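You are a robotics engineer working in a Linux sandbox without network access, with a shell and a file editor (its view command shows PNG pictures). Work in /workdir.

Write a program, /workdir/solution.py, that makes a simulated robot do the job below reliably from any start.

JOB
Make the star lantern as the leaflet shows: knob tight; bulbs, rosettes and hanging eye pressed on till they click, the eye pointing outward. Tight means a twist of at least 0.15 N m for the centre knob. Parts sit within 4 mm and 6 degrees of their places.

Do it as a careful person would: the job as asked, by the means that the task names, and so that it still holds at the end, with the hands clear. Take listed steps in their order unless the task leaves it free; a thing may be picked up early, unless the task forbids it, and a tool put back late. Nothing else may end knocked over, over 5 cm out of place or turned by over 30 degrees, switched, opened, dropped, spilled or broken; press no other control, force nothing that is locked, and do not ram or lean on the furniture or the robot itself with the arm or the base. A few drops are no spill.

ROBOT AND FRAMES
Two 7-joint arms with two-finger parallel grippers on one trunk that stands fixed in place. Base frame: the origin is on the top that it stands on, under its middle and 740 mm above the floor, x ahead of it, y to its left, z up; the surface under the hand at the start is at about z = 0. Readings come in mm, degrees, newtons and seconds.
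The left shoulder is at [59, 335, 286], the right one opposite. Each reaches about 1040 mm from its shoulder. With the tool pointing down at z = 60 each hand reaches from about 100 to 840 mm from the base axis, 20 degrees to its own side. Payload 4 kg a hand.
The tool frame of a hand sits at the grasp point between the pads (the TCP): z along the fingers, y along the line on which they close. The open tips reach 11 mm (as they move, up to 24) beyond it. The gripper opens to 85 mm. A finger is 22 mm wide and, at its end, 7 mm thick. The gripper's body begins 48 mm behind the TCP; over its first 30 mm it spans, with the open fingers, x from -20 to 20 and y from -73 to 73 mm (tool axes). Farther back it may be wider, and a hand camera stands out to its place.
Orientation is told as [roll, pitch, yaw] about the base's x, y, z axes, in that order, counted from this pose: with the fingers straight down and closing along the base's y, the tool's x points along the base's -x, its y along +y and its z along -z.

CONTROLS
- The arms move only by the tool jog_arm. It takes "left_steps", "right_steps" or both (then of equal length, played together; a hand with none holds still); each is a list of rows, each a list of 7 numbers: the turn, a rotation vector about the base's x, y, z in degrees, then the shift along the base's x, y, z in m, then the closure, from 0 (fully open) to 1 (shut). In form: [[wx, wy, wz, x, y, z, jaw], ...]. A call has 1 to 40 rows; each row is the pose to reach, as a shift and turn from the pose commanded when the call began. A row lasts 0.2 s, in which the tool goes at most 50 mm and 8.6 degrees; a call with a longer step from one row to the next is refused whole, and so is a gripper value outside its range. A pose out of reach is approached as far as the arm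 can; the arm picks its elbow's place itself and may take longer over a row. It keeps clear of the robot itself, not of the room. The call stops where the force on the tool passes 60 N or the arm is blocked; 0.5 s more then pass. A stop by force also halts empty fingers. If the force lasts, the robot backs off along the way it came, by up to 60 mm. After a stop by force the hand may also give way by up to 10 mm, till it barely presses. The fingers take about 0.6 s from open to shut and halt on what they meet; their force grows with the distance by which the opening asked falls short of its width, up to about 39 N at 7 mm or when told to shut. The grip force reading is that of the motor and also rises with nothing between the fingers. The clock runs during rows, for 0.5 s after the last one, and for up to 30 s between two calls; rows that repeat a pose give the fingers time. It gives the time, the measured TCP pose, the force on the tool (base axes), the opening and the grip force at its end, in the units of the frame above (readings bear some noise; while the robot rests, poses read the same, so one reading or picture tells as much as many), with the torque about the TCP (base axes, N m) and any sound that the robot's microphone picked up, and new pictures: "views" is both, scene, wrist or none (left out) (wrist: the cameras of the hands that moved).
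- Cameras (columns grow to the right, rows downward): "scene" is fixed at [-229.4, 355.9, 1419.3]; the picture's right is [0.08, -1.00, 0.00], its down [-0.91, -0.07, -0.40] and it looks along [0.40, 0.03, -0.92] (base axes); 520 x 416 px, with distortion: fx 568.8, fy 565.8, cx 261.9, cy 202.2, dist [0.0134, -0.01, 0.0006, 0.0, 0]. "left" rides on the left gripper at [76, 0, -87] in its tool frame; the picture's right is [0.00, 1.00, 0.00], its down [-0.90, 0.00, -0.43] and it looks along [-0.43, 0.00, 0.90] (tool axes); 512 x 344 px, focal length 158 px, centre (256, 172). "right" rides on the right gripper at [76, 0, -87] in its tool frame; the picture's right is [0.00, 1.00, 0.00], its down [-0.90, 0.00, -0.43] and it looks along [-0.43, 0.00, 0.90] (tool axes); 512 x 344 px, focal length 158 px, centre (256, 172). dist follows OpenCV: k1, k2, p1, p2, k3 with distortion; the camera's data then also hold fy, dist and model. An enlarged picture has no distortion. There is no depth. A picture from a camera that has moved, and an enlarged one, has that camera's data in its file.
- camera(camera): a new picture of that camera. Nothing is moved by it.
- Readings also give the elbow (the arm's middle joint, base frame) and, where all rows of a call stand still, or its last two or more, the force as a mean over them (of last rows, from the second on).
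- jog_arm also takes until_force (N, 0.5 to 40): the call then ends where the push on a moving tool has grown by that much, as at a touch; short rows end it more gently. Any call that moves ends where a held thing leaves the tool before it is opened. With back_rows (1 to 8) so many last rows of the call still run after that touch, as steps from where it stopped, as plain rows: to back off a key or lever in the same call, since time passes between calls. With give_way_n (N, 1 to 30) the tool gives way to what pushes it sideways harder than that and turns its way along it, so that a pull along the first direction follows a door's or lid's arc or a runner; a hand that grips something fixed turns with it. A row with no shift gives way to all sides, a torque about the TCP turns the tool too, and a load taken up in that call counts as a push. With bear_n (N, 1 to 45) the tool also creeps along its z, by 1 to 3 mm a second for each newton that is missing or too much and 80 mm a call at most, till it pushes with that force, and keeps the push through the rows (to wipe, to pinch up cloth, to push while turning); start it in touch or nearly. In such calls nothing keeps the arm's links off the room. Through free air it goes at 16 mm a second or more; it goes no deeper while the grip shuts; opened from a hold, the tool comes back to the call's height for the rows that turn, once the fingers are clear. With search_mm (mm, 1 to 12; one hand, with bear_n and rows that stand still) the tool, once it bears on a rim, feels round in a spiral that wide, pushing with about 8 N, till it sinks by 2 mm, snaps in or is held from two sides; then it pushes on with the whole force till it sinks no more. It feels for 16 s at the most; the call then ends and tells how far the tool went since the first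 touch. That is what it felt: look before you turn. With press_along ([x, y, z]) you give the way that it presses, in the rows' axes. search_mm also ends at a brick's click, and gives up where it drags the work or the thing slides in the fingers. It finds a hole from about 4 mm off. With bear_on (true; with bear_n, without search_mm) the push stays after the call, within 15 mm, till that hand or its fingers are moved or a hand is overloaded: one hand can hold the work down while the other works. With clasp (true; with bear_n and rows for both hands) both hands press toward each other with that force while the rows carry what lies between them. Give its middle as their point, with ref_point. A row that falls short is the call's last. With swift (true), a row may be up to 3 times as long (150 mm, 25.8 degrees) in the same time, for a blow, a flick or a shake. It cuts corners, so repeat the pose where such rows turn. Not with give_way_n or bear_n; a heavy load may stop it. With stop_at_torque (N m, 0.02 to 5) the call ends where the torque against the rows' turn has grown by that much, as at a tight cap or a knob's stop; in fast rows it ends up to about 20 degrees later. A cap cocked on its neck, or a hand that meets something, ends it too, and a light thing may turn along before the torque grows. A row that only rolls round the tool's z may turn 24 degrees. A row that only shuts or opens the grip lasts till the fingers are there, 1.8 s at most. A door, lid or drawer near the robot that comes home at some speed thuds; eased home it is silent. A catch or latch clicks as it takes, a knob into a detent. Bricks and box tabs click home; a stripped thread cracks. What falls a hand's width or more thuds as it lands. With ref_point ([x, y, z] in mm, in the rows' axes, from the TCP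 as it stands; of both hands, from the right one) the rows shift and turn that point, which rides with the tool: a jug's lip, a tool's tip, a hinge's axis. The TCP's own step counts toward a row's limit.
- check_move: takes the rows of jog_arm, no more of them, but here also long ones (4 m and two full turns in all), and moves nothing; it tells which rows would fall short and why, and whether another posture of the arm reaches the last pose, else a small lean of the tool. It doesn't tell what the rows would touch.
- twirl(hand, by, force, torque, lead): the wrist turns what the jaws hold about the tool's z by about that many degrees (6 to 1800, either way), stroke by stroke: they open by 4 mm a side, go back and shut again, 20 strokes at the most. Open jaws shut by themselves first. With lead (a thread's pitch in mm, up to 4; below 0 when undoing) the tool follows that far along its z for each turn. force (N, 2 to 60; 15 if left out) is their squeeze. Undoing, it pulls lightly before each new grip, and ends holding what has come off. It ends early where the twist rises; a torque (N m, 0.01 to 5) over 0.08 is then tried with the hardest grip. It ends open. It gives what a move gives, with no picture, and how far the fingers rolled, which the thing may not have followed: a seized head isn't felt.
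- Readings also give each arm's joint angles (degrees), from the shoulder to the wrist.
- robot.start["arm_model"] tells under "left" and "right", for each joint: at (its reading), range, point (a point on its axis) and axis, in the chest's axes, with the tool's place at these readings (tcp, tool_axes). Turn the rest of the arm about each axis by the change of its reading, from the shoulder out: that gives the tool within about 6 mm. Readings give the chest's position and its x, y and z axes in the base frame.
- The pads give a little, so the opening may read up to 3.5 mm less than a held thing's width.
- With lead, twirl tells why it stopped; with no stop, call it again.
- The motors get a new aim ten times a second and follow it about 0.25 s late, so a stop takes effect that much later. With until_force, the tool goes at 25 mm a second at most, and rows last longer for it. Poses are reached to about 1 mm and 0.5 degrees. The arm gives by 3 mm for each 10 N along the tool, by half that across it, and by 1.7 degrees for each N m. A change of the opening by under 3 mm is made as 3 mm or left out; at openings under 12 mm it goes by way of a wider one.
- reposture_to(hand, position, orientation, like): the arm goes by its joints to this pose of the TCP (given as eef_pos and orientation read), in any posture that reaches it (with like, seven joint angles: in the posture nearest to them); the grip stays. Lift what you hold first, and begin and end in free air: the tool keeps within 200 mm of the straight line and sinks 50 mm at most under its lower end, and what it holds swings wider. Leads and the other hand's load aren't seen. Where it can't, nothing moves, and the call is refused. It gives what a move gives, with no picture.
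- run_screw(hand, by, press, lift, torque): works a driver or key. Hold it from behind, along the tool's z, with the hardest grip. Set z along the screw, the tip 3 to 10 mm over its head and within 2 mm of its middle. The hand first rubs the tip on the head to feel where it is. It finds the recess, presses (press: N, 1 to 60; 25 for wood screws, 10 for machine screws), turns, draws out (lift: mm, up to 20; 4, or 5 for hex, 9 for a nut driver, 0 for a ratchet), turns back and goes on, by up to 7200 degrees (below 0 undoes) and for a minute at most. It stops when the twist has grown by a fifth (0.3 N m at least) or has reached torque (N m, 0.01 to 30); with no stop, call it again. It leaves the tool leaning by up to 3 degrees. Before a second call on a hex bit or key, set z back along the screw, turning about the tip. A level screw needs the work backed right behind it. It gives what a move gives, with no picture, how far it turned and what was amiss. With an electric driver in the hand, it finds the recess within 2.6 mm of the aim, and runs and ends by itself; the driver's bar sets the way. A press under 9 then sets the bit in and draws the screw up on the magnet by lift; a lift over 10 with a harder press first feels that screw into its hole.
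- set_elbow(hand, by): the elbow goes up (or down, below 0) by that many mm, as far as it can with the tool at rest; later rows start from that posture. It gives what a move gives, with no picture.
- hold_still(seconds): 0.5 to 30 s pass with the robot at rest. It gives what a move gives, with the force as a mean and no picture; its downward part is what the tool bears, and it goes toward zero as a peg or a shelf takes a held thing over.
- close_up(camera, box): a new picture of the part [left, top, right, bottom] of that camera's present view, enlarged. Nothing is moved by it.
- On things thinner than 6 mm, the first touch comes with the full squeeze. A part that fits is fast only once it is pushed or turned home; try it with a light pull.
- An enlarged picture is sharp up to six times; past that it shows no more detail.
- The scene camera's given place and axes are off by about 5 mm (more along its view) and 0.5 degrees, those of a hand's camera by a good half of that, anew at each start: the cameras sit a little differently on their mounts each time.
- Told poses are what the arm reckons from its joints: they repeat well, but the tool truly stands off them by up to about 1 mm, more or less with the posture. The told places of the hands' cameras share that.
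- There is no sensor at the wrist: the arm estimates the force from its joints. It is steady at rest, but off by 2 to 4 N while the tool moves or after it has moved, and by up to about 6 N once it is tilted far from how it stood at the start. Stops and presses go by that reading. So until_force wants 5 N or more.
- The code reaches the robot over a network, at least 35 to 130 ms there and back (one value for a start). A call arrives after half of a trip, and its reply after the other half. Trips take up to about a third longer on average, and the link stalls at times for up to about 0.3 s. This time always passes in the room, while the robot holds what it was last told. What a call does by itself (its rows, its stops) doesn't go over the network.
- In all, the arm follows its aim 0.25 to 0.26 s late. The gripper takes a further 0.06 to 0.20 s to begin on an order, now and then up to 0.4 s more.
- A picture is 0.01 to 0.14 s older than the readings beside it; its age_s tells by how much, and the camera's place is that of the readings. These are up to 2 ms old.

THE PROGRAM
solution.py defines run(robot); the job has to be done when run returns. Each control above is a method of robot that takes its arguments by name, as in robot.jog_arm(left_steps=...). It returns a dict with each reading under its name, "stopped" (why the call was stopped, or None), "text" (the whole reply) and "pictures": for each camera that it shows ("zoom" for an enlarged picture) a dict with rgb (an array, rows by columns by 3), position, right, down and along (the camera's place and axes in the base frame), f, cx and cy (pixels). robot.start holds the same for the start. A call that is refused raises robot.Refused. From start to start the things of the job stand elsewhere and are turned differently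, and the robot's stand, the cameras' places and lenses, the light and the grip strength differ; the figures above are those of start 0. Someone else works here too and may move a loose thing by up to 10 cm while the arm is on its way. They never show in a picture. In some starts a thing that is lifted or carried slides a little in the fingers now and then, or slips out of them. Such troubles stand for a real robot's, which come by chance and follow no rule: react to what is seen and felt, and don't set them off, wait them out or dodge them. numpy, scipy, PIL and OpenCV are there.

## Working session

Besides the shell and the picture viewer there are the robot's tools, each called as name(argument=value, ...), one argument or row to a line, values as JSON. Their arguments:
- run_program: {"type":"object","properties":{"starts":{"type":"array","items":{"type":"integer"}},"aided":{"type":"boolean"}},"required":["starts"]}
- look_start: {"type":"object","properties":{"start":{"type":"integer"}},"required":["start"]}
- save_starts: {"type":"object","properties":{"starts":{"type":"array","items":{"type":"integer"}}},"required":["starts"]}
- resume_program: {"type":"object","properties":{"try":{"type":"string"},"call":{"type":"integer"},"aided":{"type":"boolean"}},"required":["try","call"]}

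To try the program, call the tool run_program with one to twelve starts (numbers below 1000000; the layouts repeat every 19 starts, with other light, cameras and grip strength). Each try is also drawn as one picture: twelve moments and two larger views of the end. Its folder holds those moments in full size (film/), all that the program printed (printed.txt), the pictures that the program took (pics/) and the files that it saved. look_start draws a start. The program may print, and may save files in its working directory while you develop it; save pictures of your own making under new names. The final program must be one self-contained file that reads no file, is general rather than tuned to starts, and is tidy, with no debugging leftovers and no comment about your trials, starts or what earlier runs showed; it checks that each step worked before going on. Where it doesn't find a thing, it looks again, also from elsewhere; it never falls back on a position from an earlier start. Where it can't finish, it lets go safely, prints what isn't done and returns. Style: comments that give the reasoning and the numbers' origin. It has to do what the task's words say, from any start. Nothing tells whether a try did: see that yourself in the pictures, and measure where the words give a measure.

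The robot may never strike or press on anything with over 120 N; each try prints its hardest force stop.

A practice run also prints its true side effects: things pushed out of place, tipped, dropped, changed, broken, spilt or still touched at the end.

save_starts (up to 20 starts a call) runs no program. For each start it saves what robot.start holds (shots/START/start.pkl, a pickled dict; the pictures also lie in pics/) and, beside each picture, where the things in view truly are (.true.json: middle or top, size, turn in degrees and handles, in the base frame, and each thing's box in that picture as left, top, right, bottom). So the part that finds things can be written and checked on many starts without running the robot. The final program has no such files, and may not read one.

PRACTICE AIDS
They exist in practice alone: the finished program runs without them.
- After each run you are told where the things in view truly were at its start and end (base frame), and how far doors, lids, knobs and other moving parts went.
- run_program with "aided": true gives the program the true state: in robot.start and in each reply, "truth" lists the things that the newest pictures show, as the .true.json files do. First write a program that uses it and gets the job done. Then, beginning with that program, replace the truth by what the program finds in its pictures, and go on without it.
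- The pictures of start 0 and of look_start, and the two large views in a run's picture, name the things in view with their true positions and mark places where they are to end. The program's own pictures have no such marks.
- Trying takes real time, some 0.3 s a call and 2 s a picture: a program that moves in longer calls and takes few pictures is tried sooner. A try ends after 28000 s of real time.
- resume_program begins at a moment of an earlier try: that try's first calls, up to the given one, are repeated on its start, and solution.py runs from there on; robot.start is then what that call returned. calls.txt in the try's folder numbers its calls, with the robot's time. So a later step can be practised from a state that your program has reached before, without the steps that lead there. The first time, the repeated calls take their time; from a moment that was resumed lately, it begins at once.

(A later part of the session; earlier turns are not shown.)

```bash
cd /workdir && cat src/i_work.py
```

```text
# ---------------------------------------------------------------------------------------------
# Moving about and keeping track of things
# ---------------------------------------------------------------------------------------------

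# Camera stations as bearing, distance and twist from a shoulder. Between them they see round the
# fingers and the robot's posts. The first is out of the other arm's way, and the idle hand waits there.
STATIONS = [(55, 390, 0), (20, 390, 75), (20, 390, -100), (-30, 400, 0)]
CLOSER_STATIONS = [(25, 560, 0), (-10, 520, 60), (-10, 480, -90), (-45, 520, 0), (-45, 360, -90), (30, 330, 90)]
SURVEY_HEIGHT = Table.TALL + 20


@dataclass
class Load:
    hand: Hand
    kind: Kind
    pinch: Pinch
    width: float      # the opening as it read when the fingers had closed
    held: np.ndarray  # the part in the tool's frame

    @property
    def slipped(self):
        return abs(self.hand.width - self.width) > 3

    @property
    def pose(self):
        return self.hand.pose @ self.held

    @property
    def bodies(self):
        return bodies_of(moved(self.pose, self.kind.shape))


class Workplace:
    """The two hands and what is known of the table, the frame and the loose parts."""

    def __init__(self, robot):
        self.robot = robot
        self.hands = [Hand(robot, "left"), Hand(robot, "right")]
        self.table = Table()
        self.frame = None
        self.mounted = []
        self.loose = {kind: [] for kind in KINDS}
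        # The kinds of which a part has been dropped or knocked, and so may lie any way up.
        self.upset = set()
        self.load = None

    def lantern(self):
        """The frame with all that is on it so far."""
        return FRAME + [piece for kind, seat in self.mounted for piece in moved(seat, kind.shape)]

    def lantern_outline(self):
        """The lantern as seen against the table; only the tab keeps its colour."""
        return FRAME[:1] + dyed("solid", bodies_of(self.lantern()[1:]))

    def lantern_bodies(self, seen_from):
        return bodies_of(moved(inverse(seen_from) @ self.frame, self.lantern()))

    def restack(self):
        self.table.stack(bodies_of(moved(levelled(self.frame), self.lantern())))

    def mislay(self, kind, point):
        """Notes that the part in work has been dropped or knocked about there."""
        self.upset.add(kind)
        self.loose[kind][:1] = [np.array([*point[:2], 10])]

    def check_load(self):
        if self.load and self.load.slipped:
            raise Setback("it slipped in the fingers")

    def check_move(self, reply):
        self.check_load()
        if reply["stopped"]:
            raise Setback("the arm was stopped on its way")

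    def swing_along(self, hand, way, joints):
        """Goes by the joints where rows can't; False if that is refused.

        The legs are short and a little higher than the way, because the tool may sag between their ends.
        """
        legs = math.ceil(np.abs(joints - hand.joints).max() / 90 + 0.01)
        for leg, posture in enumerate(np.linspace(hand.joints, joints, legs + 1)[1:], 1):
            try:
                self.check_move(hand.swing_to(shift(z=40) @ way[(len(way) - 1) * leg // legs], posture))
            except self.robot.Refused:
                return False
        return True

    def reach(self, hand, goal, opening=None):
        """Goes up, across and down to the goal; False if the arm can't."""
        balls, step = hand_balls(hand.width), 40
        if self.load and self.load.hand is hand:
            corners = carry(self.load.held, self.load.kind.corners)
            balls, step = np.vstack([balls, [(*corner, 0, 10) for corner in corners[::len(corners) // 30 + 1]]]), 25
        postures, strains = hand.postures(goal)
        for joints in postures[strains.argsort()[:3]]:
            way = way_over(self.table, hand, goal, joints, balls)
            intrusions = self.table.intrusion(way, balls)
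            if intrusions.max() > max(1, intrusions[0] + 0.1):
                continue
            hand.parked = False
            if way[0, 2, 3] > hand.aim[2, 3] + 2:
                self.check_move(hand.move(way[0], step=30))
            # The arm has to be able to go on down from the goal, too.
            if hand.can_follow([*way[::len(way) // 30 + 1], way[-1], goal, shift(z=-30) @ goal]):
                self.check_move(hand.follow(way, step))
            elif not self.swing_along(hand, way, joints):
                continue
            if opening:
                hand.set_opening(opening)
            self.check_move(hand.move(goal, step=25, rest=1))
            if length(hand.pose[:3, 3] - goal[:3, 3]) < 4:
                return True
        return False

    def bring(self, hand, goal, opening):
        """Where the arm can't get to the goal as it stands, it may from the easy pose in front of it."""
        hand.shunned.append(goal)
        if not (self.reach(hand, goal, opening)
                or self.reach(hand, hand.station(0, 350, 0, 160)) and self.reach(hand, goal, opening)):
            raise Setback("the arm couldn't reach")
        hand.shunned.pop()

    def park(self, hand):
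        if not hand.parked:
            self.bring(hand, hand.station(*STATIONS[0], SURVEY_HEIGHT), FULL_OPENING)
            hand.parked = True

    def travel(self, hand, goal, opening=None):
        """Brings the hand to the goal, and the other out of its way."""
        for other in self.hands:
            if other is not hand:
                self.park(other)
        self.bring(hand, goal, opening)

    def go_over(self, point, distance, hands, earlier=(), angle=30):
        """Brings a camera over the point, if possible at that angle to the earlier views. Gives its hand."""
        choices = []
        for hand, lean in itertools.product(hands, (CAMERA_LEAN, 5, 45, -10, 60, -25)):
            poses = viewpoints(hand, point, distance, lean)
            cost = effort(self.table, hand, poses, hand_balls(FULL_OPENING))
            # The hand that can reach down there is likely to be the one that takes the part.
            cost += abs(lean - CAMERA_LEAN) / 50 + 0.5 * hand.parked
            cost += 0.7 * min(hand.strain(viewpoints(hand, point, 130, 0)).min(), 1)
            for view in earlier:
                between = np.degrees(np.arccos(np.clip((poses @ hand.camera)[:, :3, 2] @ view.eye[:3, 2], -1, 1)))
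                cost += 4 * np.maximum(1 - between / angle, 0)
            choices.append((cost.min(), hand, poses[cost.argmin()]))
        _, hand, pose = min(choices, key=lambda choice: choice[0])
        self.travel(hand, pose, None if self.load else FULL_OPENING)
        return hand

    def look_from(self, stations, height):
        """Views from those of the stations that have room for the hand."""
        views = []
        for hand in sorted(self.hands, key=lambda hand: hand.parked):
            for station in stations:
                goal = hand.station(*station, height)
                if effort(self.table, hand, goal, hand_balls(FULL_OPENING)) < 2:
                    self.travel(hand, goal, FULL_OPENING)
                    views.append(hand.look())
        return views

    def single_out(self, kind, view):
        """Makes such parts stand out in the view even where they lie on or beside the lantern."""
        view.overlook(moved(self.frame, self.lantern()), dict(kind.shape))
        return view

    def first_survey(self):
        """Maps the table from above all that may stand on it."""
        for hand in self.hands:
            hand.move(at_height(hand.aim, SURVEY_HEIGHT))
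        views = self.look_from(STATIONS, SURVEY_HEIGHT)
        self.frame, score = max((match(view, dyed("wood", WHEEL), [flat_pose(*view.eye[:2, 3], yaw)
                                                                   for yaw in range(0, 72, 9)], 500)
                                 for view in views), key=lambda found: found[1])
        if score < 0.35:
            raise Setback("the frame isn't in sight")
        parts = [(point, kind.size) for kind in KINDS for point in self.note_sightings(kind, views)]
        self.table.draw(views, self.frame, parts, [np.zeros(3), *(hand.shoulder for hand in self.hands)])
        self.restack()

    def note_sightings(self, kind, views):
        """Lists the likeliest places of such parts, three more than there are. Gives those without the three."""
        places = []
        for point, _ in sorted((seen for view in views for seen in sightings(view, kind)), key=lambda seen: -seen[1]):
            if self.table.is_open(point) and all(length(point - other) > kind.size / 2 for other in places):
                places.append(point)
        missing = sum(own is kind for own, _ in STEPS[len(self.mounted):])
        self.loose[kind] = places[:missing + 3]
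        return places[:missing]

    def fit_frame(self, view):
        """Measures the frame; False if it isn't where it was.

        Its height and tilt are fitted too: that takes up the arm's own errors in this posture.
        The rim fits however the frame is turned, so a poor fit is tried again from other headings.
        """
        def fit(guess):
            guess = levelled(guess)
            return fit_pose(view, self.lantern_outline(), guess, guess, (8, 8, 1.5, 0.4, 0.4, 4), (10, 5, 2.5, 1.2, 1))

        best, best_share = fit(self.frame)
        for yaw in (3, -3, 6, -6, 9, -9) if best_share < 0.97 else ():
            pose, share = fit(self.frame @ turn(z=yaw))
            if share > best_share + 0.02:
                best, best_share = pose, share
        if abs(heading(inverse(self.frame) @ best)) > 0.7:
            best, best_share = fit(best)
        if best_share > 0.6:
            self.frame = best
        return best_share > 0.6

    def look_past_load(self, hand):
        return hand.look(hidden=self.load.bodies if self.load else ())

    def find_frame(self, hands, headings=range(-36, 37, 6)):
        """Seeks the frame from above, within reach of someone's push from where it last was. Gives the view."""
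        views, last = [], self.frame
        for _ in range(3):
            views.append(self.look_past_load(self.go_over(last[:3, 3], 330, hands, views)))
            guesses = [levelled(last) @ turn(z=yaw) for yaw in headings]
            self.frame, _ = match(views[-1], self.lantern_outline(), guesses, 140)
            if self.fit_frame(views[-1]):
                self.table.renew(views[-1], self.frame, self.lantern_bodies(np.eye(4)))
                self.restack()
                return views[-1]
        self.frame = last
        raise Setback("the frame isn't in sight")

    def calibrate(self, hand):
        """Finds how the camera sits on the hand: seen from several sides, the frame must stay in one place."""
        line = self.frame[:3, 3] - hand.shoulder * [1, 1, 0]
        point = self.frame[:3, 3] + unit(line) * (np.clip(length(line), 380, 480) - length(line))
        views = []
        for lean in (45, 0):
            poses = viewpoints(hand, point, 240, lean)
            costs = effort(self.table, hand, poses, hand_balls(FULL_OPENING))
            poses = poses[costs <= max(0.35, np.sort(costs)[4])]
            poses = poses[np.argsort(hand.postures(poses)[0][:, 0, 6] * (1 if lean else -1))]
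            for goal in poses[[0, len(poses) // 2, -1]]:
                self.travel(hand, goal)
                views.append(hand.look())
        frame = levelled(self.frame)
        # The mounts are told to be off by about 3 mm and 0.3 degrees.
        x, share = fit_outlines(
            views, self.lantern_outline(),
            lambda x: [inverse(view.told @ nudge(x[3:])) @ frame @ flat_pose(*x[:3]) for view in views],
            (8, 8, 4, 3, 3, 3, 0.4, 0.4, 0.4), (10, 6, 4, 2, 1, 1))
        if share < 0.7:
            raise Setback("the frame has moved")
        hand.mount, self.frame = nudge(x[3:]), frame @ flat_pose(*x[:3])

    def measure_lying(self, view, kind, guess):
        """The exact pose of a part that lies close to the guess, or None."""
        pivot = shift(*kind.middle(guess))
        pose, share = fit_pose(view, kind.solid, guess, pivot, (6, 6, 0.01, 0.01, 0.01, 10), (7, 4, 2, 1.5))
        return pose if share > 0.5 else None

    def measure_fallen(self, view, kind, middle):
        """The pose of a part that may lie any way up and on anything, from this view and two more; or None."""
        views, middles = [view], [middle]
        for _ in range(2):
            hand = self.go_over(middle, 220, self.hands, views, 50)
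            views.append(self.single_out(kind, hand.look(middle, kind.size + 80)))
            behind = views[-1].at_height(views[-1].project(middle), 10)
            middles.append(kind.middle(locate(views[-1], kind, behind, 40)[0]))
            middle = crossing(views, np.array(middles))
        pose, share = fit_any_way_up(views, kind, middle)
        return pose if share > 0.5 else None

    def identify(self, view, kind, place):
        """The pose of the part that this close view shows at that place, or None."""
        guess, score = locate(view, kind, place, 20)
        pose = self.measure_lying(view, kind, guess) if score > 0.55 else None
        if kind in self.upset and score > 0.3:
            fallen = self.measure_fallen(view, kind, kind.middle(guess))
            if fallen is not None and (pose is None or not kind.lies_flat(fallen)):
                return fallen
        return pose

    def inspect(self, kind, point):
        """The pose of the part at or, if it has been moved or has rolled, near that point; or None."""
        views, around_it = [], 300 if kind in self.upset else 150
        for _ in range(2):
            hand = self.go_over(point, 260, self.hands, views)
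            views.append(self.single_out(kind, hand.look()))
            others = [place for place, _ in sorted(sightings(views[-1], kind), key=lambda seen: -seen[1])
                      if 15 < length(place - point) < around_it and self.table.is_open(place)
                      and all(length(place - known) > 25 for known in self.loose[kind])]
            for place, view in [(place, hand.look(place, kind.size + 70)) for place in [point, *others[:2]]]:
                pose = self.identify(self.single_out(kind, view), kind, place)
                if pose is not None:
                    ignored = bodies_of(moved(pose, kind.shape)) + self.lantern_bodies(np.eye(4))
                    self.table.renew(views[-1], self.frame, ignored)
                    self.restack()
                    return pose
        return None

    def find(self, kind):
        """The pose of a loose part of that kind: at the places noted, else after a new look all round."""
        for stations, height in (None, None), (STATIONS, SURVEY_HEIGHT), (CLOSER_STATIONS, 170):
            if stations:
                views = [self.find_frame(self.hands), *self.look_from(stations, height)]
                self.note_sightings(kind, [self.single_out(kind, view) for view in views])
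            while self.loose[kind]:
                place = self.loose[kind].pop(0)
                pose = self.inspect(kind, place) if self.table.is_open(place) else None
                if pose is not None:
                    middle = kind.middle(pose)
                    self.loose[kind] = [middle] + [place for place in self.loose[kind] if length(place - middle) > 15]
                    return pose
        self.upset.add(kind)
        raise Setback("it isn't in sight")
```

```bash
cd /workdir && for s in 10 11 16 2; do echo "--- $s"; grep -E "SAY|END" runs/019_start$s/log.txt | cut -c1-100; done; for s in 18 4; do echo "--- $s"; grep -E "SAY|END|RESCUE|ANYWAY|==" runs/019_start$s/log.txt | cut -c1-110 | tail -n +6; done
```

```text
--- 10
   SAY c286 bulb: the fingers didn't get hold of it
END 18 c864 t1460 frame [392.1 -36.8] -1.0 cpu 69
--- 11
   SAY c755 eye: it slipped in the fingers
   SAY c783 eye: it slipped in the fingers
   SAY c813 eye: the fingers didn't get hold of it
   SAY c840 eye: the fingers didn't get hold of it
   SAY c864 eye: the fingers didn't get hold of it
   SAY c886 eye: the fingers didn't get hold of it
   SAY c919 eye: the fingers didn't get hold of it
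   SAY c944 eye: the fingers didn't get hold of it
   SAY c949 Not done: eye
END 17 c949 t1618 frame [389.8 -32.5] -2.7 cpu 93
--- 16
   SAY c126 yellow point: it slipped in the fingers
   SAY c212 red point: it has been moved
   SAY c852 eye: it slipped in the fingers
   SAY c910 eye: it wouldn't go on
END 18 c964 t1672 frame [393.2 -45.7] 0.4 cpu 77
--- 2
END 18 c786 t1360 frame [344.6 -88.8] -0.4 cpu 55
--- 18
== 5 bulb c243 t340 frame [397.5 262.2] -0.2
== 6 bulb c275 t391 frame [396.1 258.8] 0.6
   SAY c300 bulb: it slipped in the fingers
== 6 bulb c301 t435 frame [396.1 258.8] 0.6
   p0328 ANYWAY 0.79 [402.2  33.1   8.9] [402.6  33.2   8.7] tilt 1 head -87 low 0.3
== 7 bulb c350 t502 frame [395.2 260.1] 0.3
   p0367 ANYWAY 0.91 [642.1  56.9   8.6] [641.9  56.8   8.8] tilt 2 head -146 low 0.5
== 8 bulb c392 t576 frame [395.  261.8] -0.5
   p0413 ANYWAY 0.97 [177.5  54.2   8.9] [177.5  54.2   8.8] tilt 3 head -20 low 0.7
== 9 bulb c436 t660 frame [397.7 260. ] 0.1
   p0467 ANYWAY 0.05 [ 250.1 -537.8   28.9] [ 251.8 -538.8   27.2] tilt 9 head 140 low 17.5
   p0500 ANYWAY 0.46 [ 267.3 -611.1   30.8] [ 270.7 -610.5   26.5] tilt 35 head 163 low 13.6
   p0519 ANYWAY 0.04 [ 281.8 -603.7   31.9] [ 278.7 -603.8   30.4] tilt 1 head 54 low 21.9
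   p0589 ANYWAY 0.74 [472.9  27.    8.1] [472.5  27.3   8.6] tilt 1 head 34 low 0.2
   p0620 ANYWAY 0.83 [422.  -80.4   9.3] [422.  -80.5   8.4] tilt 1 head 161 low 0.1
== 10 flower c645 t1006 frame [397.4 263. ] 0.3
== 11 knob c675 t1044 frame [397.9 260.1] 0.3
   SAY c713 knob: it isn't on its seat
== 11 knob c713 t1102 frame [396.3 261.5] -0.1
   p0750 ANYWAY 0.10 [471.7 223.1  14.5] [472.  221.3  16.1] tilt 63 head -81 low -0.2
   p0827 ANYWAY 0.16 [ 449.2 -253.1    3.5] [ 445.1 -254.2    4.4] tilt 95 head -141 low -9.1
   p0846 ANYWAY 0.11 [ 430.7 -260.2   49.8] [ 426.7 -261.2   49.2] tilt 4 head 1 low 38.8
   p0867 ANYWAY 0.29 [ 511.4 -257.6   29.2] [ 508.6 -261.8   26.7] tilt 147 head -102 low 15.3
   p0891 ANYWAY 0.16 [ 278.3 -250.8   53.3] [ 283.1 -250.4   49.9] tilt 151 head -85 low 38.8
   p0961 ANYWAY 0.06 [ 520.3 -282.3   48.6] [ 522.3 -280.2   48. ] tilt 31 head -119 low 32.9
   p0978 ANYWAY 0.19 [ 433.  -258.9   34.8] [ 429.6 -257.3   39.4] tilt 45 head -139 low 23.1
   SAY c978 knob: it isn't in sight
== 11 knob c978 t1452 frame [396.1 261.2] 0.0
   p1044 ANYWAY 0.26 [ 510.  -252.4   30.7] [ 511.3 -248.5   37.5] tilt 34 head -119 low 22.1
   p1067 ANYWAY 0.13 [ 281.8 -247.2   53.1] [ 278.7 -245.3   54.4] tilt 53 head -179 low 38.0
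   p1091 ANYWAY 0.16 [ 453.6 -257.    44. ] [ 451.  -257.7   46.3] tilt 3 head -0 low 36.1
   p1114 ANYWAY 0.12 [ 278.1 -251.8   52.5] [ 279.9 -249.9   49.3] tilt 38 head 86 low 33.5
   p1184 ANYWAY 0.06 [ 520.7 -282.2   48.6] [ 522.9 -280.3   47.5] tilt 31 head -121 low 32.4
   p1201 ANYWAY 0.27 [ 432.8 -259.5   34. ] [ 436.3 -264.5   29.1] tilt 139 head -44 low 16.9
   SAY c1201 knob: it isn't in sight
== 11 knob c1201 t1787 frame [395.8 261.4] -0.0
   p1266 ANYWAY 0.26 [ 509.9 -252.3   30.2] [ 510.4 -248.6   37.1] tilt 41 head -142 low 21.1
   p1290 ANYWAY 0.12 [ 277.8 -251.7   52.7] [ 280.6 -249.7   49.6] tilt 41 head 61 low 33.6
   p1325 ANYWAY 0.29 [ 510.4 -257.    31.5] [ 506.2 -259.7   29.1] tilt 140 head -122 low 17.1
   p1400 ANYWAY 0.32 [ 421.  -256.1   30.1] [ 422. -259.   24.] tilt 106 head 177 low 10.7
   SAY c1400 knob: it isn't in sight
== 11 knob c1400 t2095 frame [398. 260.] 0.2
   p1466 ANYWAY 0.29 [ 510.8 -257.2   31.6] [ 506.4 -260.    29.4] tilt 140 head -121 low 17.3
   p1485 ANYWAY 0.17 [ 450.3 -253.4    3.7] [ 445.4 -254.3    4.4] tilt 88 head 62 low -9.4
   p1505 ANYWAY 0.19 [ 448.1 -247.    54.2] [ 447.6 -249.6   51.5] tilt 2 head 1 low 41.6
   p1576 ANYWAY 0.30 [ 430.4 -260.4   26.7] [ 429.  -264.8   26.1] tilt 148 head -116 low 14.8
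   SAY c1576 knob: it isn't in sight
== 11 knob c1576 t2341 frame [397.7 260.2] 0.2
   p1638 ANYWAY 0.29 [ 510.7 -257.6   30.7] [ 506.1 -259.8   29.1] tilt 141 head -121 low 17.1
   p1658 ANYWAY 0.32 [ 357.  -981.8   24.7] [ 357.9 -978.6   25.5] tilt 132 head -100 low 13.0
   p1682 ANYWAY 0.15 [ 278.4 -250.9   53.1] [ 283.4 -250.5   49.6] tilt 151 head -84 low 38.5
   p1754 ANYWAY 0.08 [ 521.1 -282.    48.3] [ 520.8 -284.5   51.6] tilt 67 head 121 low 35.5
   p1768 ANYWAY 0.13 [ 370.5 -258.     4.1] [ 368.4 -257.5    4.2] tilt 71 head -21 low -11.7
   SAY c1768 knob: it isn't in sight
== 11 knob c1768 t2627 frame [396.4 261.2] 0.0
   p1834 ANYWAY 0.29 [ 510.6 -257.5   30.7] [ 506.1 -259.9   28.9] tilt 141 head -121 low 16.9
   p1857 ANYWAY 0.16 [ 278.3 -251.    52.6] [ 282.9 -249.5   49.4] tilt 100 head -134 low 35.9
   p1882 ANYWAY 0.29 [ 518.2 -257.3   27.9] [ 521.  -256.1   23.8] tilt 106 head -10 low 10.4
   p1902 ANYWAY 0.00 [ 339.1 -968.7  -18.2] [ 339.1 -968.7  -18.2] tilt 0 head 0 low -27.7
   p1978 ANYWAY 0.32 [ 421.2 -256.3   30. ] [ 421.8 -259.2   23.6] tilt 105 head -180 low 10.2
   SAY c1978 knob: it isn't in sight
END 11 c1978 t2962 frame [397.9 259.7] 0.2 cpu 154
--- 4
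== 3 green point c198 t294 frame [393.7 -38.6] 0.0
== 4 green point c227 t339 frame [385.4 -50.9] -2.5
== 5 bulb c258 t386 frame [385.8 -49.2] -2.8
== 6 bulb c315 t477 frame [384.2 -49. ] -2.8
== 7 bulb c369 t570 frame [384. -50.] -3.0
   SAY c385 bulb: it slipped in the fingers
== 7 bulb c386 t592 frame [384. -50.] -3.0
   p0402 ANYWAY 0.90 [ 522.8 -222.     9.5] [ 522.8 -222.     9.2] tilt 1 head -52 low 0.9
   p0432 ANYWAY 0.85 [420.5 160.5   9.3] [420.8 160.9   8.6] tilt 2 head -77 low 0.4
   SAY c446 bulb: the arm was stopped on its way
   SAY c449 bulb: it slipped in the fingers
== 7 bulb c450 t694 frame [384. -50.] -3.0
   p0482 ANYWAY 0.80 [ 262.2 -486.2   10.2] [ 262.3 -485.7    9.7] tilt 1 head -107 low 1.4
   SAY c496 bulb: it slipped in the fingers
== 7 bulb c497 t792 frame [384. -50.] -3.0
   p0527 ANYWAY 0.94 [ 390.5 -501.8    8.9] [ 390.9 -501.5    8.5] tilt 12 head 29 low 0.5
   p0558 ANYWAY 0.85 [379.8 195.5   9.5] [380.1 195.9   9. ] tilt 2 head -120 low 0.7
== 8 bulb c579 t920 frame [378.6 -42.9] -1.1
   p0596 ANYWAY 0.63 [ 292.4 -132.7   10.6] [ 297.8 -129.    10.2] tilt 0 head -65 low 1.7
   SAY c604 bulb: the arm was stopped on its way
== 8 bulb c604 t961 frame [378.6 -42.9] -1.1
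   p0619 ANYWAY 0.85 [ 298.7 -130.2    9.7] [ 298.9 -129.5    9.4] tilt 1 head 121 low 1.1
   SAY c626 bulb: the fingers didn't get hold of it
== 8 bulb c626 t989 frame [378.6 -42.9] -1.1
   p0642 ANYWAY 0.83 [ 298.9 -130.     9.4] [ 299.1 -129.5    9.6] tilt 1 head -70 low 1.2
   SAY c649 bulb: the fingers didn't get hold of it
== 8 bulb c649 t1015 frame [378.6 -42.9] -1.1
   p0665 ANYWAY 0.85 [ 298.7 -130.2    9.7] [ 298.9 -129.7   10.1] tilt 7 head -23 low 0.6
   SAY c672 bulb: the fingers didn't get hold of it
== 8 bulb c672 t1046 frame [378.6 -42.9] -1.1
   p0688 ANYWAY 0.83 [ 299.  -130.     9.3] [ 299.1 -129.4    9.4] tilt 1 head -80 low 1.1
   SAY c699 bulb: the fingers didn't get hold of it
== 8 bulb c699 t1094 frame [378.6 -42.9] -1.1
   p0715 ANYWAY 0.59 [ 298.  -130.9   12.2] [ 298.6 -129.4   11.3] tilt 9 head -7 low 1.6
   SAY c722 bulb: the fingers didn't get hold of it
== 8 bulb c722 t1125 frame [378.6 -42.9] -1.1
   p0738 ANYWAY 0.60 [ 293.1 -133.8   10.3] [ 298.4 -129.4   10.8] tilt 8 head -15 low 1.2
   SAY c746 bulb: the fingers didn't get hold of it
== 8 bulb c746 t1157 frame [378.6 -42.9] -1.1
   p0762 ANYWAY 0.57 [ 298.1 -131.4   14.4] [ 297.4 -130.2   14.3] tilt 31 head 16 low 1.7
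   plan 1.63 left RESCUE1 [264.3 157.5] tilt 0 | lean 10 str 0.06 intr 0.30 | lean 35 str 0.00 intr 0.00
   SAY c774 bulb: the fingers didn't get hold of it
   SAY c778 Not done: bulb, bulb, flower, knob, rosette, rosette, rosette, rosette, rosette, eye
END 8 c778 t1213 frame [378.6 -42.9] -1.1 cpu 77
```

```bash
cd /workdir && awk '/== 17 eye/{f=1} f' runs/019_start11/log.txt | grep -v "^   c[0-9]* t[0-9]* repos.*REPOS'\]$" | cut -c1-190 | head -60
```

```text
== 17 eye c736 t1274 frame [389.8 -32.5] -2.7
   p0742 locate [ 476.8 -426.3] 0.84 [ 478.2 -429.8]
   p0742 measure_lying 0.99 [0.4 0.3 0.  0.  0.  7. ] 
   plan 0.17 right direct | lean 0 str 0.04 intr 0.00 | lean 0 str 0.10 intr 0.00
   p0746 measure_lying 1.00 [-0.6  0.2  0.   0.   0.  -0.3] 
   p0751 measure_load 1.00 [-0.2  0.5 -0.2 -0.  -0.7 -0. ] 
   short: right hand would fall short: row 19, 20, 21, 22, 23, 24 (row 19: joint 7 at its end (1 is at the shoulder); short by 2.0 mm and 38.0 degrees; another posture of the arm reaches the
   SAY c755 eye: it slipped in the fingers
== 17 eye c756 t1303 frame [389.8 -32.5] -2.7
   p0763 locate [ 569.4 -224.8] 0.10 [ 589.4 -205.1]
   p0763 locate [ 561.7 -121.1] 0.93 [ 561.1 -121.6]
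   p0763 measure_lying 1.00 [-0.  -0.2  0.   0.   0.   2.5] 
   p0767 locate [ 561. -118.] 0.91 [ 561.6 -124.5]
   p0771 locate [ 561.3 -123.7] 0.96 [ 561.9 -120.7]
   p0771 ANYWAY 0.99 [ 561.5 -122.4    8.7] [ 561.5 -122.3    8. ] tilt 1 head 123 low 0.8
   plan 24.09 right RELAY1 [550.4 114. ] | lean 35 str 0.11 intr 1.50 | lean 35 str 0.04 intr 0.00
   p0775 measure_lying 0.99 [ 0.4 -1.8  0.   0.   0.  -0.3] 
   p0780 measure_load 1.00 [ 1.1 -0.  -0.4  0.1 -1.2  0.2] 
   c783 t1342 jog_a {}  F [0.7, -0.4, 1.5] Mz 0.08 w 0.0 26.4 row 3 (right hand): the held thing left the tool; the commanded pose is now the measured one 
   SAY c783 eye: it slipped in the fingers
== 17 eye c784 t1343 frame [389.8 -32.5] -2.7
   p0791 locate [571.5 -80.9] 0.22 [587.9 -80.6]
   p0791 locate [475.7 -91.5] 0.87 [476.6 -91. ]
   p0791 measure_lying 0.69 [-0.3 -0.1  0.   0.  -0.  -4.1] 
   p0795 locate [476.6 -87.4] 0.75 [479.5 -95.3]
   p0800 locate [478.1 -89.5] 0.67 [474.1 -82.9]
   p0800 ANYWAY 0.90 [478.7 -89.9  12.5] [479.1 -90.    7.4] tilt 166 head -153 low 1.2
   plan 10.75 left RESCUE1 [ 588.2 -310.2] tilt 100 | lean 23 str 0.05 intr 1.02 | lean 65 str 0.01 intr 0.67
   short: left hand would fall short: row 31 (row 31: joint 6 at its end (1 is at the shoulder); short by 15.0 mm and 2.0 degrees; another posture of the arm reaches the last pose)
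   REFUSED reposture_to left [478. -97. 330.] [54. 66.  0. 45. 16. 85.  2.] it found no way there; nothing moved
   p0810 measure_lying 0.90 [ 1.2 -1.3 -0.   0.   0.   0.2] 
   SAY c813 eye: the fingers didn't get hold of it
== 17 eye c813 t1386 frame [389.8 -32.5] -2.7
   p0819 locate [480.4 -91.3] 0.95 [480.  -90.9]
   p0819 measure_lying 0.87 [-0.5 -0.2  0.  -0.   0.  -2.8] 
   p0823 locate [476.9 -92.6] 0.87 [484.6 -87.5]
   short: left hand would fall short: row 19, 20, 21, 22, 23, 24 (row 19: joint 7 at its end (1 is at the shoulder); short by 2.0 mm and 58.0 degrees; another posture of the arm reaches the 
   p0829 locate [479.  -92.1] 0.80 [478.9 -93.3]
   p0829 ANYWAY 0.97 [480.4 -90.3  10.5] [480.7 -90.1   6.9] tilt 166 head -153 low 0.7
   plan 10.28 right RESCUE1 [ 527.4 -197.8] tilt 100 | lean 22 str 0.02 intr 0.97 | lean 65 str 0.00 intr 0.67
   p0837 measure_lying 0.88 [-1.6  0.   0.   0.   0.   0.5] 
   c839 t1435 jog_a {'until_force': 8}  F [-0.6, -1.7, 2.6] Mz 0.23 w 51.5 0.5 row 6 (right hand): touch 
   SAY c840 eye: the fingers didn't get hold of it
== 17 eye c840 t1436 frame [389.8 -32.5] -2.7
   p0846 locate [479.1 -90. ] 0.96 [478.1 -90.3]
   p0846 measure_lying 0.83 [-0.2 -0.7  0.   0.  -0.  -2.6] 
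   p0850 locate [478.1 -86.7] 0.76 [479.2 -95.6]
   p0855 locate [477.9 -89. ] 0.68 [474.9 -82.9]
   p0855 ANYWAY 0.91 [478.6 -89.6  12.4] [479.3 -89.7   7.3] tilt 166 head -153 low 1.1
   plan 14.50 right RESCUE1 [ 488.  -244.4] tilt 100 | lean 36 str 0.14 intr 1.45 | lean 50 str 0.02 intr 0.71
   short: right hand would fall short: row 24, 25, 26, 27 (row 24: joint 7 at its end (1 is at the shoulder); short by 0.0 mm and 13.0 degrees; another posture of the arm reaches the last po
   p0861 measure_lying 0.99 [ 0.3 -0.4  0.  -0.   0.  -0.2] 
   c863 t1475 jog_a {'until_force': 8}  F [1.0, -0.8, 2.5] Mz -0.06 w 51.2 0.1 row 6 (right hand): touch 
   SAY c864 eye: the fingers didn't get hold of it
== 17 eye c864 t1476 frame [389.8 -32.5] -2.7
   p0870 locate [479.5 -90.1] 0.94 [478.2 -90.8]
   p0870 measure_lying 0.82 [-0.6 -0.5  0.   0.  -0.  -2.8] 
   p0874 locate [478.2 -87.2] 0.77 [479.3 -95. ]
   p0879 locate [478.5 -90.3] 0.68 [475.5 -84.2]
   p0879 ANYWAY 0.90 [478.7 -90.1  11.7] [479.2 -89.8   7.3] tilt 166 head -153 low 1.1
```

```bash
cd /workdir && cat src/g_parts.py src/h_plan.py
```

```text
# ---------------------------------------------------------------------------------------------
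# The parts, and finding them in a picture
# ---------------------------------------------------------------------------------------------

@dataclass
class Pinch:
    point: tuple  # what the pads close on, from a level pose under the middle of the lying part
    yaw: float    # 0 to close across the part, 90 along it
    width: float  # of the part there
    depth: float  # how far the pads may reach below the point
    behind: bool = False  # the part is wider further along, so the tool mustn't lean over it
    all_round: bool = False  # the fingers can come from below as well, when the part has fallen over


@dataclass(eq=False)
class Kind:
    name: str
    shape: list        # in its colours
    lying: np.ndarray  # its pose on the table, from a level pose under its middle
    size: float        # across, on the table
    turns: int         # in how many ways it is the same, turned about its own z
    pinches: list      # it is set in with the first; the others get it out of a tight place
    mouth: float       # how high over its seat it first meets socket, post or peg
    rest: float        # how high over its seat it rests before it is pressed or screwed home
    lean: float = 36   # how far the tool may lean while it is set in
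    clicks: bool = False  # it is a push fit
    gilt: bool = False    # it has a border in the frame's colour

    @property
    def upright(self):
        return self.lying[2, 2] > 0.5

    @property
    def solid(self):
        """The shape as seen against the bare table; only a bulb's two ends need their colours."""
        return dyed("solid", bodies_of(self.shape)) if self.upright else self.shape

    @cached_property
    def corners(self):
        return np.vstack(bodies_of(self.shape))

    def before(self, background):
        """The shape as seen before these bodies: a gilt border shows only where the table is behind it."""
        return dyed(None, background) + self.solid if self.gilt else self.shape

    def middle(self, pose):
        return carry(pose, (self.corners.min(0) + self.corners.max(0)) / 2)

    def tilt(self, pose):
        """How far the pose is from the way in which the part normally lies."""
        return abs(math.degrees(math.acos(np.clip(pose[2, 2], -1, 1)) - math.acos(self.lying[2, 2])))

    def lies_flat(self, pose):
        return self.tilt(pose) < 12 and abs(self.middle(pose)[2] - self.middle(self.lying)[2]) < 4

    def variants(self, pose):
        return np.array([pose @ turn(z=360 * k / self.turns) for k in range(self.turns)])

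    def jaws(self, pinch):
        """The pinch as a pose in the part's frame, with the closing line along y."""
        return inverse(self.lying) @ shift(*pinch.point) @ turn(z=pinch.yaw)

    def grips(self, pinch, fallen=False):
        """Tool poses in the part's frame. A leaning pad dips a corner, which is put at the pinch's depth."""
        pads = []
        for lean in (0, 20, -20, 35, -35) if self.upright else (0, 20, -20, 35, -35, 55):
            sine, cosine = abs(math.sin(math.radians(lean))), math.cos(math.radians(lean))
            from_side = min(11.0, 0.7 * pinch.depth / max(sine, 1e-6))
            pads.append((lean, math.copysign(11 - from_side, lean), (pinch.depth - from_side * sine) / cosine))
        if fallen and pinch.all_round:
            pads += [(lean, 0, 4.5) for lean in range(45, 316, 15)]
        grips = [tool_at(pinch.point, pinch.yaw + yaw, lean) @ shift(aside, 0, from_tip - tip_reach(pinch.width))
                 for lean, aside, from_tip in pads for yaw in (0, 180)]
        return inverse(self.lying) @ np.array([grip for grip in grips if not pinch.behind or grip[0, 2] > -0.1])


def star_point(colour):
    """It is taken across its handle, along it, or by the plate's side corners."""
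    pinches = [Pinch((6, 0, 16), 0, 12, 5.5), Pinch((16.6, 0, 16), 90, 38.2, 5.5), Pinch((-32.7, 0, 5), 0, 69.4, 3.8)]
    return Kind(colour + " point", dyed(colour, POINT), shift(x=-21), 136, 1, pinches, 12.9, 0, gilt=True)


YELLOW_POINT, RED_POINT, GREEN_POINT = (star_point(colour) for colour in ("yellow", "red", "green"))
# A bulb lies on its side and has to stand: the tool leans one way to take it, the other to set it in.
BULB = Kind("bulb", dyed("green", STEM) + dyed("white", GLASS), shift(-5, 0, 8.5) @ turn(y=90), 37, 24,
            [Pinch((8.5, 0, 8.5), 0, 16.9, 7), Pinch((-18, 0, 7.5), 0, 7.7, 6, behind=True),
             Pinch((0, 0, 8), 90, 36.2, 6.5)], 13.0, 1.2, lean=56, clicks=True)
CENTRE_FLOWER = Kind("flower", dyed("pink", FLOWER), shift(), 75, 10,
                     [Pinch((0, 0, 9.5), 0, 37, 4.2), Pinch((0, 0, 3), 0, 73, 1.8, all_round=True)], 27.0, 0)
CENTRE_KNOB = Kind("knob", dyed("gold", KNOB), shift(), 27, 24,
                   [Pinch((0, 0, 7), 0, 26.9, 4.5, all_round=True)], 14.0, 6.7)
WHITE_ROSETTE = Kind("rosette", dyed("white", ROSETTE), shift(), 39, 24,
                     [Pinch((0, 0, 8), 0, 38, 5.7, all_round=True)], 9.1, 1.1, clicks=True)
HANGING_EYE = Kind("eye", dyed("blue", EYE), shift(x=-12), 43, 1,
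                   [Pinch((-15, 0, 8), 0, 18.1, 5.8, all_round=True),
                    Pinch((0, 0, 4.5), 90, 42.4, 3.3, all_round=True)], 9.1, 1.1, clicks=True)

# The leaflet's steps: each part with its seat on the frame. The flower shows a notch to the yellow point.
STEPS = [(kind, turn(z=angle) @ shift(60.8, 0, 7.9)) for kind, angle in
         [(YELLOW_POINT, 0), (RED_POINT, 72), (RED_POINT, -72), (GREEN_POINT, 144), (GREEN_POINT, -144)]]
STEPS += [(BULB, turn(z=angle) @ shift(60.8, 0, 20.8)) for angle in (0, 72, -72, 144, -144)]
STEPS += [(CENTRE_FLOWER, turn(z=18) @ shift(z=16.7)), (CENTRE_KNOB, shift(z=30))]
STEPS += [(WHITE_ROSETTE, turn(z=angle) @ shift(148, 0, 7.9)) for angle in (36, -36, 108, -108, 180)]
STEPS += [(HANGING_EYE, shift(167.2, 0, 7.7))]
KINDS = list(dict.fromkeys(kind for kind, _ in STEPS))


def locate(view, kind, point, radius):
    """The part's pose near that point of the table, whichever way it is turned, and the match's score."""
    headings = np.arange(0, 360 / kind.turns if kind.upright else 360, 15)
    return match(view, kind.solid, [flat_pose(*point[:2], yaw) @ kind.lying for yaw in headings], radius)


def fit_any_way_up(views, kind, middle):
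    """The pose of a part that is seen from several sides round that point, and the share that fits."""
    pivot, centred = shift(*middle), shift(*-kind.middle(np.eye(4)))

    def cover(attitude):
        return sum(match(view, kind.solid, [pivot @ attitude @ centred], 4)[1] for view in views)

    def fit(attitude):
        # Each posture puts its camera off by a millimetre or so, hence two more numbers for each view.
        x, share = fit_outlines(
            views, kind.solid,
            lambda x: [shift(*x[6 + 2 * k:8 + 2 * k]) @ view.inward @ pivot @ nudge(x) @ attitude @ centred
                       for k, view in enumerate(views)],
            [4, 4, 4, 15, 15, 15] + [1, 1] * len(views), (7, 5, 3, 2, 1.2))
        return pivot @ nudge(x) @ attitude @ centred, share

    def merit(pose, share):
        """Outlines hardly tell top from bottom, but parts mostly land upright, and on the table."""
        return share - kind.tilt(pose) / 3000 - 0.12 * (abs(carry(pose, kind.corners)[:, 2].min() - 0.5) > 3)

    fits = []
    for tilt in (0, 30, 60, 90, 135, 180):
        yaws = range(0, 360, 20) if tilt % 180 or kind.turns == 1 else [0]
        rolls = range(0, 360, 90) if tilt % 180 and kind.turns == 1 else [0]
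        attitudes = [turn(z=yaw) @ turn(y=tilt) @ turn(z=roll) for yaw in yaws for roll in rolls]
        fits += map(fit, sorted(attitudes, key=cover)[-2:])
    return max(fits, key=lambda found: merit(*found))


def sightings(view, kind):
    """The middles and scores of the picture's patches that have the part's size, shape and colour."""
    lying = moved(kind.lying, kind.shape)
    places = []
    # Gloss breaks up a patch of colour, and a solid patch merges with a neighbour's: try both sorts.
    for colour in dict.fromkeys(colour for colour, _ in [*dyed("solid", [None]), *lying]):
        bodies = [corners for own, corners in lying if colour in (own, "solid")]
        patches = ndimage.binary_closing(view.masks[colour] & (view.blind == 0)).astype(np.uint8)
        _, labels, stats, middles = cv2.connectedComponentsWithStats(patches)
        for label in np.flatnonzero(stats[1:, cv2.CC_STAT_AREA] >= 8) + 1:
            point = view.at_height(middles[label], 8)
            if length(point[:2] - view.eye[:2, 3]) > 1.5 * view.eye[2, 3]:
                continue
            due = view.silhouette(corners + [*point[:2], 0] for corners in bodies).sum()
            if (0.2 * due < stats[label, cv2.CC_STAT_AREA] < 1.6 * due
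                    and any(view.masks[own][labels == label].any() for own in dict(lying))
                    and all(length(point - other) > kind.size / 4 for other in places)):
                places.append(point)
    found = []
    for point in places:
        pose, score = locate(view, kind, point, kind.size / 2.5)
        inside = view.silhouette(bodies_of(moved(pose, kind.shape))) > 0
        # Holes, gilt and gloss leave about half of a part's face in its colour.
        if score > 0.25 and view.masks[kind.shape[-1][0]][inside].sum() > 0.3 * inside.sum():
            found.append((kind.middle(pose), score))
    return found


# ---------------------------------------------------------------------------------------------
# Choosing hand, grip and way
# ---------------------------------------------------------------------------------------------

# The fingers come down this much wider than a part, and let go of it by as much.
SPREAD = 9.0
# Setting a part down and taking it anew costs as much as a pose halfway to the arm's limits.
RELAY_COST = 1.4


@dataclass
class Plan:
    cost: float
    hand: Hand
    start: np.ndarray  # the part on the table; of a round part, the turn that suits the hand
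    pinch: Pinch
    grip: np.ndarray   # the tool in the part's frame
    goal: np.ndarray   # the part on its seat, or on the spot from which it is taken anew
    direct: bool


def lean_of(poses):
    return np.degrees(np.arccos(np.clip(-poses[..., 2, 2], -1, 1)))


def effort(table, hand, poses, balls):
    """The cost of tool poses: 0 if easy and clear, 4 at the limit of the arm or of the room."""
    cost = sum(bad + 3 * bad ** 2 for bad in (hand.strain(poses), table.intrusion(poses, balls)))
    for pose in hand.shunned:
        near = np.linalg.norm(poses[..., :3, 3] - pose[:3, 3], axis=-1) < 80
        cost = cost + 20 * (near & ((poses[..., :3, :3] * pose[:3, :3]).sum((-1, -2)) > 2.9))
    return cost


def grip_costs(table, hand, poses, grips, width):
    """The cost of each grip (last index) with the part at each of the poses."""
    tools = poses[..., None, :, :] @ grips
    return effort(table, hand, tools, hand_balls(width + SPREAD)) + (lean_of(tools) / 100) ** 2


def spots_for(table, kind, near):
    """Poses in which the part could be laid on the table; the index runs over spots, then headings."""
    spots = table.free_spots(kind.size / 2 + 30)
    spots = spots[np.argsort(np.linalg.norm(spots[:, :2] - near[:2], axis=1))][:120:2]
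    turned = np.array([turn(z=yaw) @ kind.lying for yaw in range(0, 360, 30)])
    return np.array([shift(*spot) @ turned for spot in spots])


def resting_places(table, hand, kind, pinch, grips, near):
    """Poses in which the part could be let go of on a free spot, and the cost of each with each grip.

    A part that is held the wrong way up is let go of tipped, as little as the hand allows.
    """
    spots, jaws = spots_for(table, kind, near), kind.jaws(pinch)
    spots = spots[::len(spots) // 15 + 1]
    poses, costs = [], []
    for tilt in range(-100, 101, 20) if pinch.all_round else [0]:
        tipped = jaws @ turn(y=tilt) @ inverse(jaws)
        poses.append(shift(z=-carry(kind.lying @ tipped, kind.corners)[:, 2].min()) @ spots @ tipped)
        costs.append(grip_costs(table, hand, shift(z=3) @ poses[-1], grips, pinch.width)
                     + abs(tilt) / 25 + np.linspace(0, 0.5, len(spots))[:, None, None])
    return np.reshape(poses, (-1, 4, 4)), np.reshape(costs, (-1, len(grips)))


def rescue_plan(table, hands, kind, pose):
    """The cheapest way to take a part that has fallen over, or on to something, and lay it on a free spot."""
    starts, plans = kind.variants(pose), []
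    for hand, (number, pinch) in itertools.product(hands, enumerate(kind.pinches)):
        grips = kind.grips(pinch, fallen=True)
        # With the closing line aslant, one finger would come down on the part rather than beside it.
        aslant = (starts @ kind.jaws(pinch))[:, 2, 1, None]
        taking = grip_costs(table, hand, starts, grips, pinch.width) + 8 * aslant ** 2 + 0.6 * number
        fair = np.flatnonzero(taking.min(0) < taking.min() + 4)
        goals, laying = resting_places(table, hand, kind, pinch, grips[fair], pose[:3, 3])
        total = laying + taking.min(0)[fair]
        goal, grip = np.unravel_index(total.argmin(), total.shape)
        plans.append(Plan(total.min(), hand, starts[taking[:, fair[grip]].argmin()], pinch, grips[fair[grip]],
                          goals[goal], False))
    return min(plans, key=lambda plan: plan.cost)


def choose_plan(table, hands, kind, pose, seat):
    """The cheapest way to bring the part from its pose to its seat, if need be by way of a free spot."""
    def costs(hand, poses, pinch=kind.pinches[0]):
        return grip_costs(table, hand, poses, kind.grips(pinch), pinch.width)

    def cheapest(hand, pinch, goals, ending, direct):
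        # Other things being equal, the hand that is out keeps working.
        taking = costs(hand, starts, pinch) + 0.15 * hand.parked
        total = taking.min(0) + ending
        best = np.unravel_index(total.argmin(), total.shape)
        return Plan(total[best], hand, starts[taking[:, best[-1]].argmin()], pinch, kind.grips(pinch)[best[-1]],
                    goals[best[:-1]], direct)

    starts, seats = kind.variants(pose) if kind.upright else pose[None], kind.variants(seat)
    lean = lean_of(seats[:, None] @ kind.grips(kind.pinches[0]))
    setting = {hand: costs(hand, seats) + (lean / 110) ** 2 + 99 * (lean > kind.lean) for hand in hands}
    plans = [cheapest(hand, kind.pinches[0], seats, setting[hand], True) for hand in hands]
    if min(plan.cost for plan in plans) > RELAY_COST:
        spots = spots_for(table, kind, (pose[:3, 3] + seat[:3, 3]) / 2)
        onward = np.min([(costs(hand, spots) + setting[hand].min(0)).min(-1) for hand in hands], 0)
        if len(starts) > 1:
            # A round part can be taken anew in any turn.
            onward[:] = onward.min(1, keepdims=True)
        onward += RELAY_COST + np.linspace(0, 0.3, len(spots))[:, None]
        plans += [cheapest(hand, pinch, spots, costs(hand, spots, pinch) + onward[..., None] + 0.6 * number, False)
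                  for hand in hands for number, pinch in enumerate(kind.pinches)]
    return min(plans, key=lambda plan: plan.cost)


def viewpoints(hand, point, distance, lean):
    """Tool poses, one every 30 degrees round, with the point in the middle of the camera's picture."""
    tools = [tool_at((0, 0, 0), yaw, lean) for yaw in range(0, 360, 30)]
    return np.array([shift(*point - carry(tool @ hand.camera, [0, 0, distance])) @ tool for tool in tools])


def way_over(table, hand, goal, joints, balls):
    """Poses from above the hand to above the goal, as low as is safely clear of everything.

    The tool turns as it would if the joints went straight to theirs, so that the wrist isn't wound
    against its stops. It goes on the arc that they would make, straight, or bowed the other way.
    """
    count = int(np.abs(joints - hand.joints).max() / 2) + 2
    arc = np.array([hand.pose_at(posture) for posture in np.linspace(hand.joints, joints, count)])
    arc[[0, -1]] = hand.aim, goal
    line = np.linspace(hand.aim[:3, 3], goal[:3, 3], count)
    floor = Table.LOW + 10 + (balls[:, 3] - arc[:, 2, :3] @ balls[:, :3].T).max()
    choices = []
    for bow, sloping, rise in itertools.product((1, 0, -1), (False, True), (0, 40, 80, 130, 180, 240)):
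        way = arc.copy()
        way[:, :3, 3] = line + bow * (arc[:, :3, 3] - line)
        way[:, 2, 3] = np.maximum(line[:, 2] if sloping else line[:, 2].max(), floor + rise)
        cost = 2 * hand.strain(way).max() ** 2 + 8 * table.intrusion(way, balls).max() ** 2
        choices.append((cost + rise / 150 + 0.3 * sloping + 0.1 * (1 - bow), way))
    return min(choices, key=lambda choice: choice[0])[1]
```

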